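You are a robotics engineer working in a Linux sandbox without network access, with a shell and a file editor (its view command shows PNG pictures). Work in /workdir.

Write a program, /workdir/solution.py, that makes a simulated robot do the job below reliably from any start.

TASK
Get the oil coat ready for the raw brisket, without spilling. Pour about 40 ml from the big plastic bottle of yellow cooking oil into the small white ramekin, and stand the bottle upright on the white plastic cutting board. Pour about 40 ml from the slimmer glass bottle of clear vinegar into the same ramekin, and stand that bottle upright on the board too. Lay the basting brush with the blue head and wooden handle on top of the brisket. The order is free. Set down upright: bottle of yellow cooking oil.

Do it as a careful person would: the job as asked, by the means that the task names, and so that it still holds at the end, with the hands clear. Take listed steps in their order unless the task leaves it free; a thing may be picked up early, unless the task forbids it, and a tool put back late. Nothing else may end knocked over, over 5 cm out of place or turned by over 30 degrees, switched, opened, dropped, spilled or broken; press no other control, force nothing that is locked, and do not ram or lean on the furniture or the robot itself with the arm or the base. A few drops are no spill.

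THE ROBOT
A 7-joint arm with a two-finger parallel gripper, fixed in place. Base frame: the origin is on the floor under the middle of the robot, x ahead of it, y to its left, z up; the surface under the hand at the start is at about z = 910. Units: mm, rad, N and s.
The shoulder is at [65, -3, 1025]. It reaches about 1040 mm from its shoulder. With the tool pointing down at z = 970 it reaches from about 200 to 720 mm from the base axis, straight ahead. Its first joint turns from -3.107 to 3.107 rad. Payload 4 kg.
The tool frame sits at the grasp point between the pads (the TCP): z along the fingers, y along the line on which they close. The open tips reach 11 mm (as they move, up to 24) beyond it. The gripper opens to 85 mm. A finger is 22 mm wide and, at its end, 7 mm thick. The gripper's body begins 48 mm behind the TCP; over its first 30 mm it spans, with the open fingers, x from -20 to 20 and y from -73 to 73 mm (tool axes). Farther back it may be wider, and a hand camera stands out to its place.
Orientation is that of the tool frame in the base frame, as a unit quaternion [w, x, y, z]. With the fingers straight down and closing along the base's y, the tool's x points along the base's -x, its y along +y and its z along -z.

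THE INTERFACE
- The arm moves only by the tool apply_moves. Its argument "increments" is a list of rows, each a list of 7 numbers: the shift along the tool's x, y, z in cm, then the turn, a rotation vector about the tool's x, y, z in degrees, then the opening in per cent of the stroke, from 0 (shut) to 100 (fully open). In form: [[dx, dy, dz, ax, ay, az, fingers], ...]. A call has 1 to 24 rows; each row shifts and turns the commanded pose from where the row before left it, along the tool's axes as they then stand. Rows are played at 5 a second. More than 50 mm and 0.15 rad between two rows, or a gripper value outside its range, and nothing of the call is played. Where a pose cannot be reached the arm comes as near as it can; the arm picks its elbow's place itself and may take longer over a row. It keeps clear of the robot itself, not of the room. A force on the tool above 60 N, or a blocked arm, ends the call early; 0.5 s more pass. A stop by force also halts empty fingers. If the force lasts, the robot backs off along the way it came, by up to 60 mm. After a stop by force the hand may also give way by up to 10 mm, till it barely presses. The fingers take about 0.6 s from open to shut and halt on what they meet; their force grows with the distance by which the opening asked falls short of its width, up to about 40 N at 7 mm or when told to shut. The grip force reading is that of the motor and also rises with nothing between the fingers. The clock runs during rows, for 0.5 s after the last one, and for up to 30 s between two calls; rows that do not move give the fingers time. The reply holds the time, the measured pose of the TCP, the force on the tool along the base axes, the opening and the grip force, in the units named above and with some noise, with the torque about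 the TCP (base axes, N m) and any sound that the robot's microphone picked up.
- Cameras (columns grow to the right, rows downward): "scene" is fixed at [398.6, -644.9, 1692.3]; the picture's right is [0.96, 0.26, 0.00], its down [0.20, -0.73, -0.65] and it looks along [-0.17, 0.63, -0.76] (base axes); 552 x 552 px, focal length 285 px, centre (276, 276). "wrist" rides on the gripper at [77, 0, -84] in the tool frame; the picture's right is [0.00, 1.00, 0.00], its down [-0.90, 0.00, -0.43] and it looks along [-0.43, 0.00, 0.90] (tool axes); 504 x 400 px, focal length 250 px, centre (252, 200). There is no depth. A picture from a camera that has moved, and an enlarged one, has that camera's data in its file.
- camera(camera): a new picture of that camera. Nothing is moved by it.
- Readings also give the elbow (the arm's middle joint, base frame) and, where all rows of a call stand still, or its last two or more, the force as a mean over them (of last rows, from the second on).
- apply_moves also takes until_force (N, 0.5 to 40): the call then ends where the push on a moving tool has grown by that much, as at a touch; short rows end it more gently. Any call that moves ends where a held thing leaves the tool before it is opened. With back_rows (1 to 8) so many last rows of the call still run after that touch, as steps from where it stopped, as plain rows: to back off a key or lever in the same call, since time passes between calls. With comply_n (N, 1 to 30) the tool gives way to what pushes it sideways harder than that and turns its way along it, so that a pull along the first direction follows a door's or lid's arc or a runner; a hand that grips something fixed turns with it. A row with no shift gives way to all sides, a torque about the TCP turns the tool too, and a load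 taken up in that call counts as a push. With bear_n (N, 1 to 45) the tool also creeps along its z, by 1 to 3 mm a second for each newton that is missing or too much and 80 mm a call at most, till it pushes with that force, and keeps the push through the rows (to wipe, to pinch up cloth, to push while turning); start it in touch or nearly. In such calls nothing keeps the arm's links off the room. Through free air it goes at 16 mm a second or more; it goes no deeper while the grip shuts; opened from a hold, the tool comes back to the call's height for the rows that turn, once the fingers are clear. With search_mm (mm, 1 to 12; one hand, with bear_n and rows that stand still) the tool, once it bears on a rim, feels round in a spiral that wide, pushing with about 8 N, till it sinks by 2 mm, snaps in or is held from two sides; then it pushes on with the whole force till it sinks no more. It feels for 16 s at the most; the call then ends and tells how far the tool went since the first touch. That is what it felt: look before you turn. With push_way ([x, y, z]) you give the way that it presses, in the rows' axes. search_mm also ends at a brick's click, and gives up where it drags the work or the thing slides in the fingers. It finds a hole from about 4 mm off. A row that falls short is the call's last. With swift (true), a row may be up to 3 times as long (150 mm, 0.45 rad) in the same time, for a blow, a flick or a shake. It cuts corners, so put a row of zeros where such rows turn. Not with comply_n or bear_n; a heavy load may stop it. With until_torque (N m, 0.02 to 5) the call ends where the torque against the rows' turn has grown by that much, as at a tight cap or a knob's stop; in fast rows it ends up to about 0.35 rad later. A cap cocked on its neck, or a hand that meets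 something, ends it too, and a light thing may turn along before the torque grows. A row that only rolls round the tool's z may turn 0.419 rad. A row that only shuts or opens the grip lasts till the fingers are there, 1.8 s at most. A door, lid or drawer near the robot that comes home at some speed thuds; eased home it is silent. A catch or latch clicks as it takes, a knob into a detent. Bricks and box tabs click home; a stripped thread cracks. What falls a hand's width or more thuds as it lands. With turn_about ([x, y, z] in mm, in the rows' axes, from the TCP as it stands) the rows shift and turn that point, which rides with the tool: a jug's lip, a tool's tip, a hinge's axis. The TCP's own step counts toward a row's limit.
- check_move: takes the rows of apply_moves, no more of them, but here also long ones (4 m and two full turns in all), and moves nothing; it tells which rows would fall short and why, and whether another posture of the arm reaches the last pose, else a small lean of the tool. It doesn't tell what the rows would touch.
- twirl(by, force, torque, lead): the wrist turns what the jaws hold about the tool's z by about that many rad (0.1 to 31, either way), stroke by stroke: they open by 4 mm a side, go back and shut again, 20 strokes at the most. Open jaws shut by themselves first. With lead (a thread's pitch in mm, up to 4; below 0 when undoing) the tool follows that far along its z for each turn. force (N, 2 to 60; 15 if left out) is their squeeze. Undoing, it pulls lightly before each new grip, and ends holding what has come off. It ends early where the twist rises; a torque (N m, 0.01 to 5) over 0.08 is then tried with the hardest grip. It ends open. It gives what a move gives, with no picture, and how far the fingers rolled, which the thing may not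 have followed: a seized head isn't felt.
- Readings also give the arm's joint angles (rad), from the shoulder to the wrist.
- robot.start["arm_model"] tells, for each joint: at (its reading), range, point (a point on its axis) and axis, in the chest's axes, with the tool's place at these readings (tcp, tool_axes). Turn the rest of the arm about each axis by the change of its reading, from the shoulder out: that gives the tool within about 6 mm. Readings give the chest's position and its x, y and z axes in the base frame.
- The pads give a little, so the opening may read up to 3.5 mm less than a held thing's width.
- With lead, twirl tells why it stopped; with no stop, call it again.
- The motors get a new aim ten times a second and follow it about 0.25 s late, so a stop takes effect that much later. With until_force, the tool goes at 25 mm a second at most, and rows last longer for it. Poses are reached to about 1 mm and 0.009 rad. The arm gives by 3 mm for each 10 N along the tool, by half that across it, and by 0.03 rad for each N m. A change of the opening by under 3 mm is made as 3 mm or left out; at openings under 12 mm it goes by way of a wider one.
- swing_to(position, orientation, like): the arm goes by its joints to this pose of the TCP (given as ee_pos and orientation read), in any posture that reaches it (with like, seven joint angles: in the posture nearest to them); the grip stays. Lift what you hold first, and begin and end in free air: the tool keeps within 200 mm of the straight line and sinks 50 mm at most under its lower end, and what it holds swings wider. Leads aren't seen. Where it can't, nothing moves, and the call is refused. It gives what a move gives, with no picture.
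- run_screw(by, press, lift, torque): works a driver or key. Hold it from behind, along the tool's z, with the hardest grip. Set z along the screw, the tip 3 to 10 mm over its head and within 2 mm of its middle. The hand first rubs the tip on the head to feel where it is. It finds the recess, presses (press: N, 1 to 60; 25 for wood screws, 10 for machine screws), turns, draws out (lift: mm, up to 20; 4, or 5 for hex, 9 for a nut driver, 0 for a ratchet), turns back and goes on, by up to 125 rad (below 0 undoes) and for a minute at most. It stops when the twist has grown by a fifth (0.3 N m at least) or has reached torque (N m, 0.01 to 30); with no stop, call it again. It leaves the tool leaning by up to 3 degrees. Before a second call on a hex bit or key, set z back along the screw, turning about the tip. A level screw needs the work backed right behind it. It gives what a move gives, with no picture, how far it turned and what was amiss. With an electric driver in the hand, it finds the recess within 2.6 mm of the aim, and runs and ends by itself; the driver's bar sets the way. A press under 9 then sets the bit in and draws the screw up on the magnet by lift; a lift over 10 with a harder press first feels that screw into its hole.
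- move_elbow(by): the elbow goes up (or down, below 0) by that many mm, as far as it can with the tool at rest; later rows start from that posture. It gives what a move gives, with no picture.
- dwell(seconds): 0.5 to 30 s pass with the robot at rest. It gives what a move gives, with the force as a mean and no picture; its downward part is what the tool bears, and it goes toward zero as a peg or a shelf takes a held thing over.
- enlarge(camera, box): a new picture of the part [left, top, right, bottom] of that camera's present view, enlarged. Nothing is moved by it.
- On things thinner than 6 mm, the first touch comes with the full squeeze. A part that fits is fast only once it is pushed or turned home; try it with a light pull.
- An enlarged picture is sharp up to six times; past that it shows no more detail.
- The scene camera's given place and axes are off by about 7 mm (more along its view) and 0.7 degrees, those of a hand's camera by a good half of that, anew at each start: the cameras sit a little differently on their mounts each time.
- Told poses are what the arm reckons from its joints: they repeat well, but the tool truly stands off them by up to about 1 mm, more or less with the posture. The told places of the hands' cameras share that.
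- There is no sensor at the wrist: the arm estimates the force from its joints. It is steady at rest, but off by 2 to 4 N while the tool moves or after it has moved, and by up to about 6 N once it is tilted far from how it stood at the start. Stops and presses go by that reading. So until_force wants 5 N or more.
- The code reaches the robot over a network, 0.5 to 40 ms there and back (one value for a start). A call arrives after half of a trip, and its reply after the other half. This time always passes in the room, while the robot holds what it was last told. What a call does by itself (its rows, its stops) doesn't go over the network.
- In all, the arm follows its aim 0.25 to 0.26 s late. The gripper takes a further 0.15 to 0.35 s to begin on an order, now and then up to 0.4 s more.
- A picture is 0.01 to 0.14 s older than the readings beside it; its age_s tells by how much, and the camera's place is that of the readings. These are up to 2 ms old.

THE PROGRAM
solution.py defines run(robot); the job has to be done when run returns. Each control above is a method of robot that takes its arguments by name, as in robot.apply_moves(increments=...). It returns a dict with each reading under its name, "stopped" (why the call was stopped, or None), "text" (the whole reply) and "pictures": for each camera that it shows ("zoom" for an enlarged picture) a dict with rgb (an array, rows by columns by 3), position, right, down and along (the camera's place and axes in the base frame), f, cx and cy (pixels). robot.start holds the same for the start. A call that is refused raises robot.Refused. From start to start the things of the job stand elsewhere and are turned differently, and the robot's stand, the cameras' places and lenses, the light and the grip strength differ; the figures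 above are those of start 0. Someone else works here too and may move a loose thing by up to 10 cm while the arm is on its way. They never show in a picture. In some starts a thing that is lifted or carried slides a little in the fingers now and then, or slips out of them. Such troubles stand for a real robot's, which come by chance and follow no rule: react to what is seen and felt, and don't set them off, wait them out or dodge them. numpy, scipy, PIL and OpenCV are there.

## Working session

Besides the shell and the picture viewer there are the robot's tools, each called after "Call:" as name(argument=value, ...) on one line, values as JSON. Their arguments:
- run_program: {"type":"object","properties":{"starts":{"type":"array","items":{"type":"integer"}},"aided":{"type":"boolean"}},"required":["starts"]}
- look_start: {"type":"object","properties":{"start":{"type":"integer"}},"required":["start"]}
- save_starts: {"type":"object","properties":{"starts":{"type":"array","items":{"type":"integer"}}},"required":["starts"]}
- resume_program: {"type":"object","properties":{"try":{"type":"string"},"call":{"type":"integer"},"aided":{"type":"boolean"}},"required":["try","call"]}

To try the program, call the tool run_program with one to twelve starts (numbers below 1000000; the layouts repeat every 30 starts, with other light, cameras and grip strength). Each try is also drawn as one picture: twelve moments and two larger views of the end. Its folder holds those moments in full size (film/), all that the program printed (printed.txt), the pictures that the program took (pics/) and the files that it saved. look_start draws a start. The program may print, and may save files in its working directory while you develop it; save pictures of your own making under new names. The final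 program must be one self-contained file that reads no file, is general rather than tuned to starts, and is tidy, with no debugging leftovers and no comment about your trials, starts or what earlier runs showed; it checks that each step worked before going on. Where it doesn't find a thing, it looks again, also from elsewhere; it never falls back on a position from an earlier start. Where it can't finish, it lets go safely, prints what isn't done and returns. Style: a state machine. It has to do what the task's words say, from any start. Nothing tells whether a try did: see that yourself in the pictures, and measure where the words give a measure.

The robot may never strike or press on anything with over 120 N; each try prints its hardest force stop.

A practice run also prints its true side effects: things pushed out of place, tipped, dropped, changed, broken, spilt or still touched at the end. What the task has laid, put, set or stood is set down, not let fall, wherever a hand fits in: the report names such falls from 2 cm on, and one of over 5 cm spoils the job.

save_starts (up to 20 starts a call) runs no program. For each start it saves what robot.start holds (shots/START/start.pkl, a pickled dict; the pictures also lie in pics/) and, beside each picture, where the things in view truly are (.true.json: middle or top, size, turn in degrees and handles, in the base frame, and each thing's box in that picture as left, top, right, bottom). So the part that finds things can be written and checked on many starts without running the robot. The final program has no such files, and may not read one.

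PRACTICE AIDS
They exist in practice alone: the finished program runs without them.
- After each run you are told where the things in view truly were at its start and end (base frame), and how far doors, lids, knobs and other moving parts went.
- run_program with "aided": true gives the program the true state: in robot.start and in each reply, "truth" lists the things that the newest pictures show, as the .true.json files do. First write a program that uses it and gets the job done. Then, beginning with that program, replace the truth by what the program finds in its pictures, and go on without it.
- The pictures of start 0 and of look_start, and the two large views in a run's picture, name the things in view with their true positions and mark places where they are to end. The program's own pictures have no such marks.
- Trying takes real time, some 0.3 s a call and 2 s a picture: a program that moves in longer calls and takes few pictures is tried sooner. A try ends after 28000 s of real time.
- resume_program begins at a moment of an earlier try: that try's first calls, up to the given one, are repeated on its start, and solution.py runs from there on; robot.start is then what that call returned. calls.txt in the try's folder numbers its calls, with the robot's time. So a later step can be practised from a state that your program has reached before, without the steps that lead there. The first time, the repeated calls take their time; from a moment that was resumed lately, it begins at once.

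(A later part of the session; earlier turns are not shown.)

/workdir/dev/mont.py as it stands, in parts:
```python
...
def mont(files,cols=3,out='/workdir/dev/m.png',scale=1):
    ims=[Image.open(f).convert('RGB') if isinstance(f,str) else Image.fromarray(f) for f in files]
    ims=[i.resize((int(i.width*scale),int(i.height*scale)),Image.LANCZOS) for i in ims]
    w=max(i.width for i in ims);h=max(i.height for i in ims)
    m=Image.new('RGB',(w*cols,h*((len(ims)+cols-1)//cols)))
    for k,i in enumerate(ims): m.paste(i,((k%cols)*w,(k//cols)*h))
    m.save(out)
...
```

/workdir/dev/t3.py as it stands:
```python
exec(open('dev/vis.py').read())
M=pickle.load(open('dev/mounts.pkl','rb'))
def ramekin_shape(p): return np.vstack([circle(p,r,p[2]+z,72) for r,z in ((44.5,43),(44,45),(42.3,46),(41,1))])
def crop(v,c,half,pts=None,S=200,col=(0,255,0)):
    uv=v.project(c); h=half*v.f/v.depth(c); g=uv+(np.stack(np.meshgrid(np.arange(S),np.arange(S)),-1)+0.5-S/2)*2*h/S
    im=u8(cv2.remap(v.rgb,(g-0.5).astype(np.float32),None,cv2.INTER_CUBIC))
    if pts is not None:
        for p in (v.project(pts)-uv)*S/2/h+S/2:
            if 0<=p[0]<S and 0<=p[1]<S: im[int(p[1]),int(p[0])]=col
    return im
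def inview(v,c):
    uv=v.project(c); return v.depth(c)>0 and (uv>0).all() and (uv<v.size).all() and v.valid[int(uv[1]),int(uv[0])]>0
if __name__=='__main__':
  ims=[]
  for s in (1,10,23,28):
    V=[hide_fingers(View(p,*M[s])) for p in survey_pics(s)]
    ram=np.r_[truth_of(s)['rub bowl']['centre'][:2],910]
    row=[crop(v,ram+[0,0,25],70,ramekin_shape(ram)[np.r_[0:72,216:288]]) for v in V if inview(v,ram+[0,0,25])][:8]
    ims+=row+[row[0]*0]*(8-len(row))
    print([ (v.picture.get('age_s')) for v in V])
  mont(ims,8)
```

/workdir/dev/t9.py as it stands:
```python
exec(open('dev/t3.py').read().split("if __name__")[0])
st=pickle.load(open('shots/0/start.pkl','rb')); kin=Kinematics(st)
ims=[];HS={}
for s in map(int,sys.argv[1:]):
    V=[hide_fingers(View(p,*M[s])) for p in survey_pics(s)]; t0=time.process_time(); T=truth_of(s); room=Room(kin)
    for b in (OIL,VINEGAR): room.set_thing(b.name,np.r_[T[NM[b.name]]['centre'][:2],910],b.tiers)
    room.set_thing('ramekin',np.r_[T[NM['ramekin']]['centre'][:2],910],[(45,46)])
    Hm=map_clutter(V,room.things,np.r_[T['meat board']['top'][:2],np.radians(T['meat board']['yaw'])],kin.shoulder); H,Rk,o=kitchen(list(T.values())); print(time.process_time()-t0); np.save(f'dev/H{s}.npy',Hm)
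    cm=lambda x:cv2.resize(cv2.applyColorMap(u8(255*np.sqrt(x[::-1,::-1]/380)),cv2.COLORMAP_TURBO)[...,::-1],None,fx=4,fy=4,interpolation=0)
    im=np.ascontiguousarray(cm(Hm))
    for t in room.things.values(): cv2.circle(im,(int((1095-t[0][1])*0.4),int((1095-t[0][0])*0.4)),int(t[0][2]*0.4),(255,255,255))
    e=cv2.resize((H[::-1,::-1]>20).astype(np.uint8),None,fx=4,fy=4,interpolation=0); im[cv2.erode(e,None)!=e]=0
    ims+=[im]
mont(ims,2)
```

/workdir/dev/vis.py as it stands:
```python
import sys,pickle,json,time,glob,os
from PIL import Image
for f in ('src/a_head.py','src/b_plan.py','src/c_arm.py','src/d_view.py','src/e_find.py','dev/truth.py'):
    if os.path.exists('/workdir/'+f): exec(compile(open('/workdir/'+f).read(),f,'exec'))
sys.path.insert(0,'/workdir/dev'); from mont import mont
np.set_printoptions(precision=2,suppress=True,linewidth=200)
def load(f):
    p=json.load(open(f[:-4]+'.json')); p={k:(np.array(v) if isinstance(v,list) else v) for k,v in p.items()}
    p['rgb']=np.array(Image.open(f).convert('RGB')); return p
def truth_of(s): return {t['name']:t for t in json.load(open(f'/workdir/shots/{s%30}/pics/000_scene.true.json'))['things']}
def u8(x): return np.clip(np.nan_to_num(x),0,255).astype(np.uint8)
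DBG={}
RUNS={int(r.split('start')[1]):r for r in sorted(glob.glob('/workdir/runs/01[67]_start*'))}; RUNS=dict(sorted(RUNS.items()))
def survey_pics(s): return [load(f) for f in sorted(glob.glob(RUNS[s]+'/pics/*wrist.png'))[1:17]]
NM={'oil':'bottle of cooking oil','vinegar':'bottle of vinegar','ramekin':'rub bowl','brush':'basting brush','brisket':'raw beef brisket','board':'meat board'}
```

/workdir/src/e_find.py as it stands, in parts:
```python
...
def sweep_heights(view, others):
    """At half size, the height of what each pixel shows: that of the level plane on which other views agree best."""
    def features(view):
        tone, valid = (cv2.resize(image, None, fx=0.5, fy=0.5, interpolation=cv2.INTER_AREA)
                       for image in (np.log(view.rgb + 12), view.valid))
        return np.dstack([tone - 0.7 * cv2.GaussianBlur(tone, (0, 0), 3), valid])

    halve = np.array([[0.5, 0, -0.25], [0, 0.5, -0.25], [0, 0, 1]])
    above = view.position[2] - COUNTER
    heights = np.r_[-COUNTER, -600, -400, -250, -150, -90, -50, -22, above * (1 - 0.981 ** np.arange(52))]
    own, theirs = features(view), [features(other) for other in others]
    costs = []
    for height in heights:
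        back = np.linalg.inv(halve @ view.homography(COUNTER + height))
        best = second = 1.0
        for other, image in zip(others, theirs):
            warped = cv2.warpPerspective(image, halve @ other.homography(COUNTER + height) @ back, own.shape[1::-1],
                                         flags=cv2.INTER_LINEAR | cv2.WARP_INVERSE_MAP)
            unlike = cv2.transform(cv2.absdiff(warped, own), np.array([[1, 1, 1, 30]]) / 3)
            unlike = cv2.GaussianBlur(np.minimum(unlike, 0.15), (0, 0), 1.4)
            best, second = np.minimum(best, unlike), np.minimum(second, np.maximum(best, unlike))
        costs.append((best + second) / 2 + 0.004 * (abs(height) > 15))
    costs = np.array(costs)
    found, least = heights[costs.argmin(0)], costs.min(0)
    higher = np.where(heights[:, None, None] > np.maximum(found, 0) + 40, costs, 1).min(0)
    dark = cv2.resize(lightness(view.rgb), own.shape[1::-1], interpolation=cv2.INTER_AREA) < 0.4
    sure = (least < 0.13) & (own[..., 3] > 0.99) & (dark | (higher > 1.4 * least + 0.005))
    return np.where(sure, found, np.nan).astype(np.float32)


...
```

View /workdir/dev/m.png

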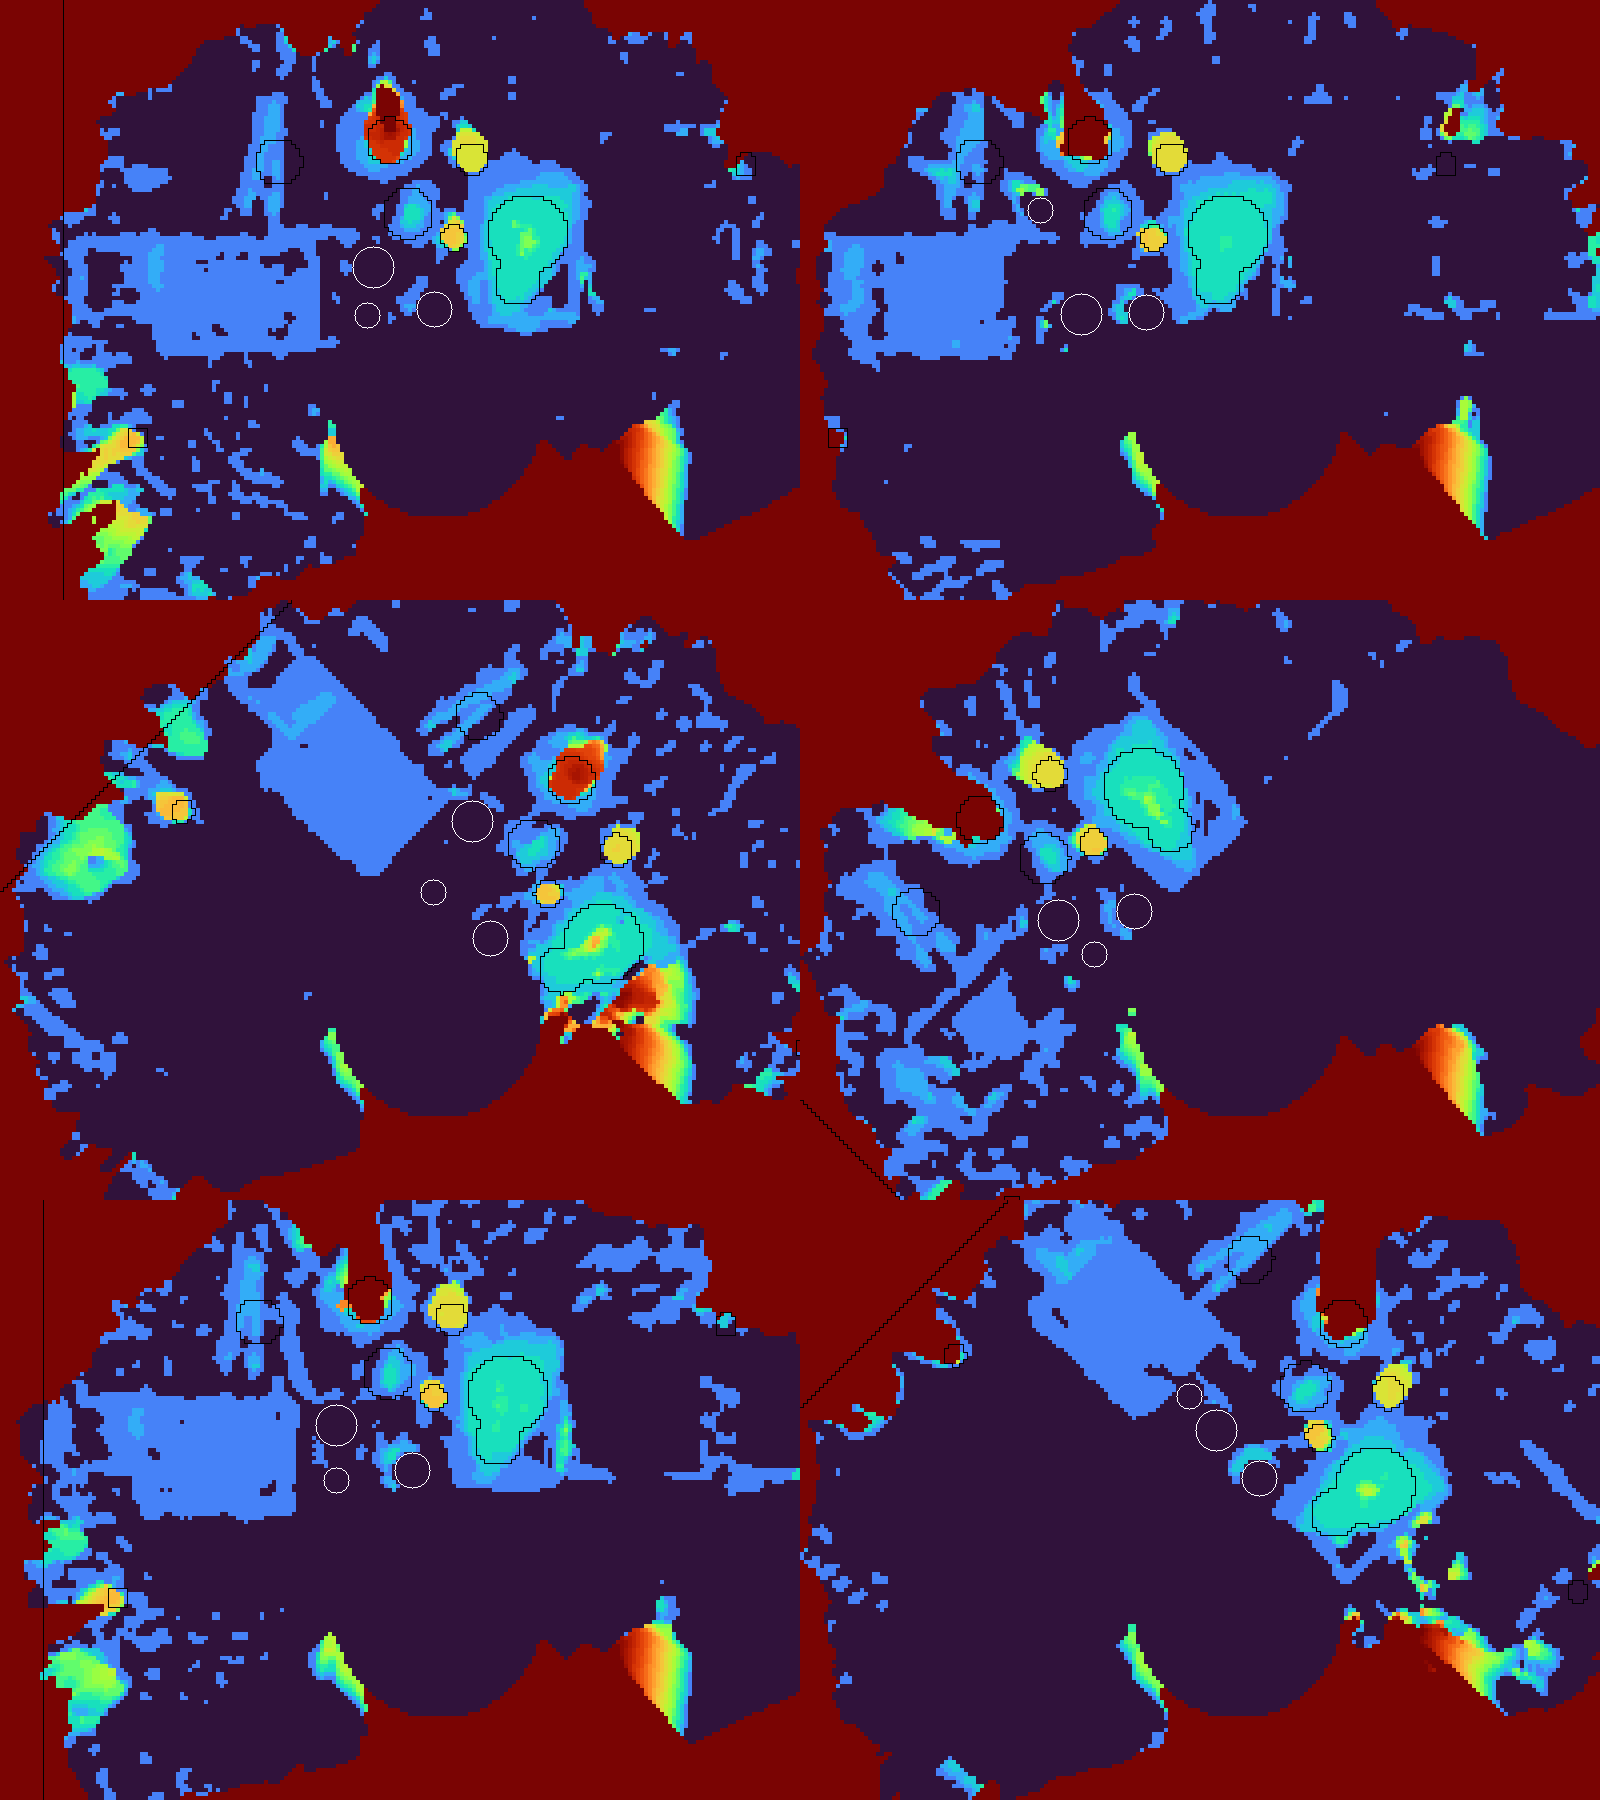

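```bash
cd /workdir; sed -i 's/(higher > 1.4 \* least + 0.005)/(higher > least + 0.013)/' src/e_find.py; (python3 dev/t9.py 1 2 4 7 10 15 > /dev/null &  python3 dev/t9.py 16 20 21 23 28 >/dev/null; wait); python3 - <<'E'
exec(open('dev/vis.py').read())
ims=[]
for run,s in (('014_start9',9),('014_start3',3),('013_start18',18)):
    fs=sorted(glob.glob(f'runs/{run}/pics/*wrist.png')); print([f[-13:-10] for f in fs])
    ims+=[fs[i] for i in (1,2,4,5,6,-4,-2,-1)]
mont(ims,4)
E
```

```text
['000', '005', '009', '011', '013', '016', '018', '019', '062', '065', '068', '072', '076', '079', '083', '085', '089', '095']
['000', '005', '008', '010', '012', '015', '017', '018', '064', '068', '071', '074', '079', '082', '085', '087', '092', '098']
['000', '005', '007', '010', '012', '015', '017', '018', '038', '043', '049', '054', '060', '066', '071', '077', '080', '083', '087', '090', '093', '096', '100', '102']
```

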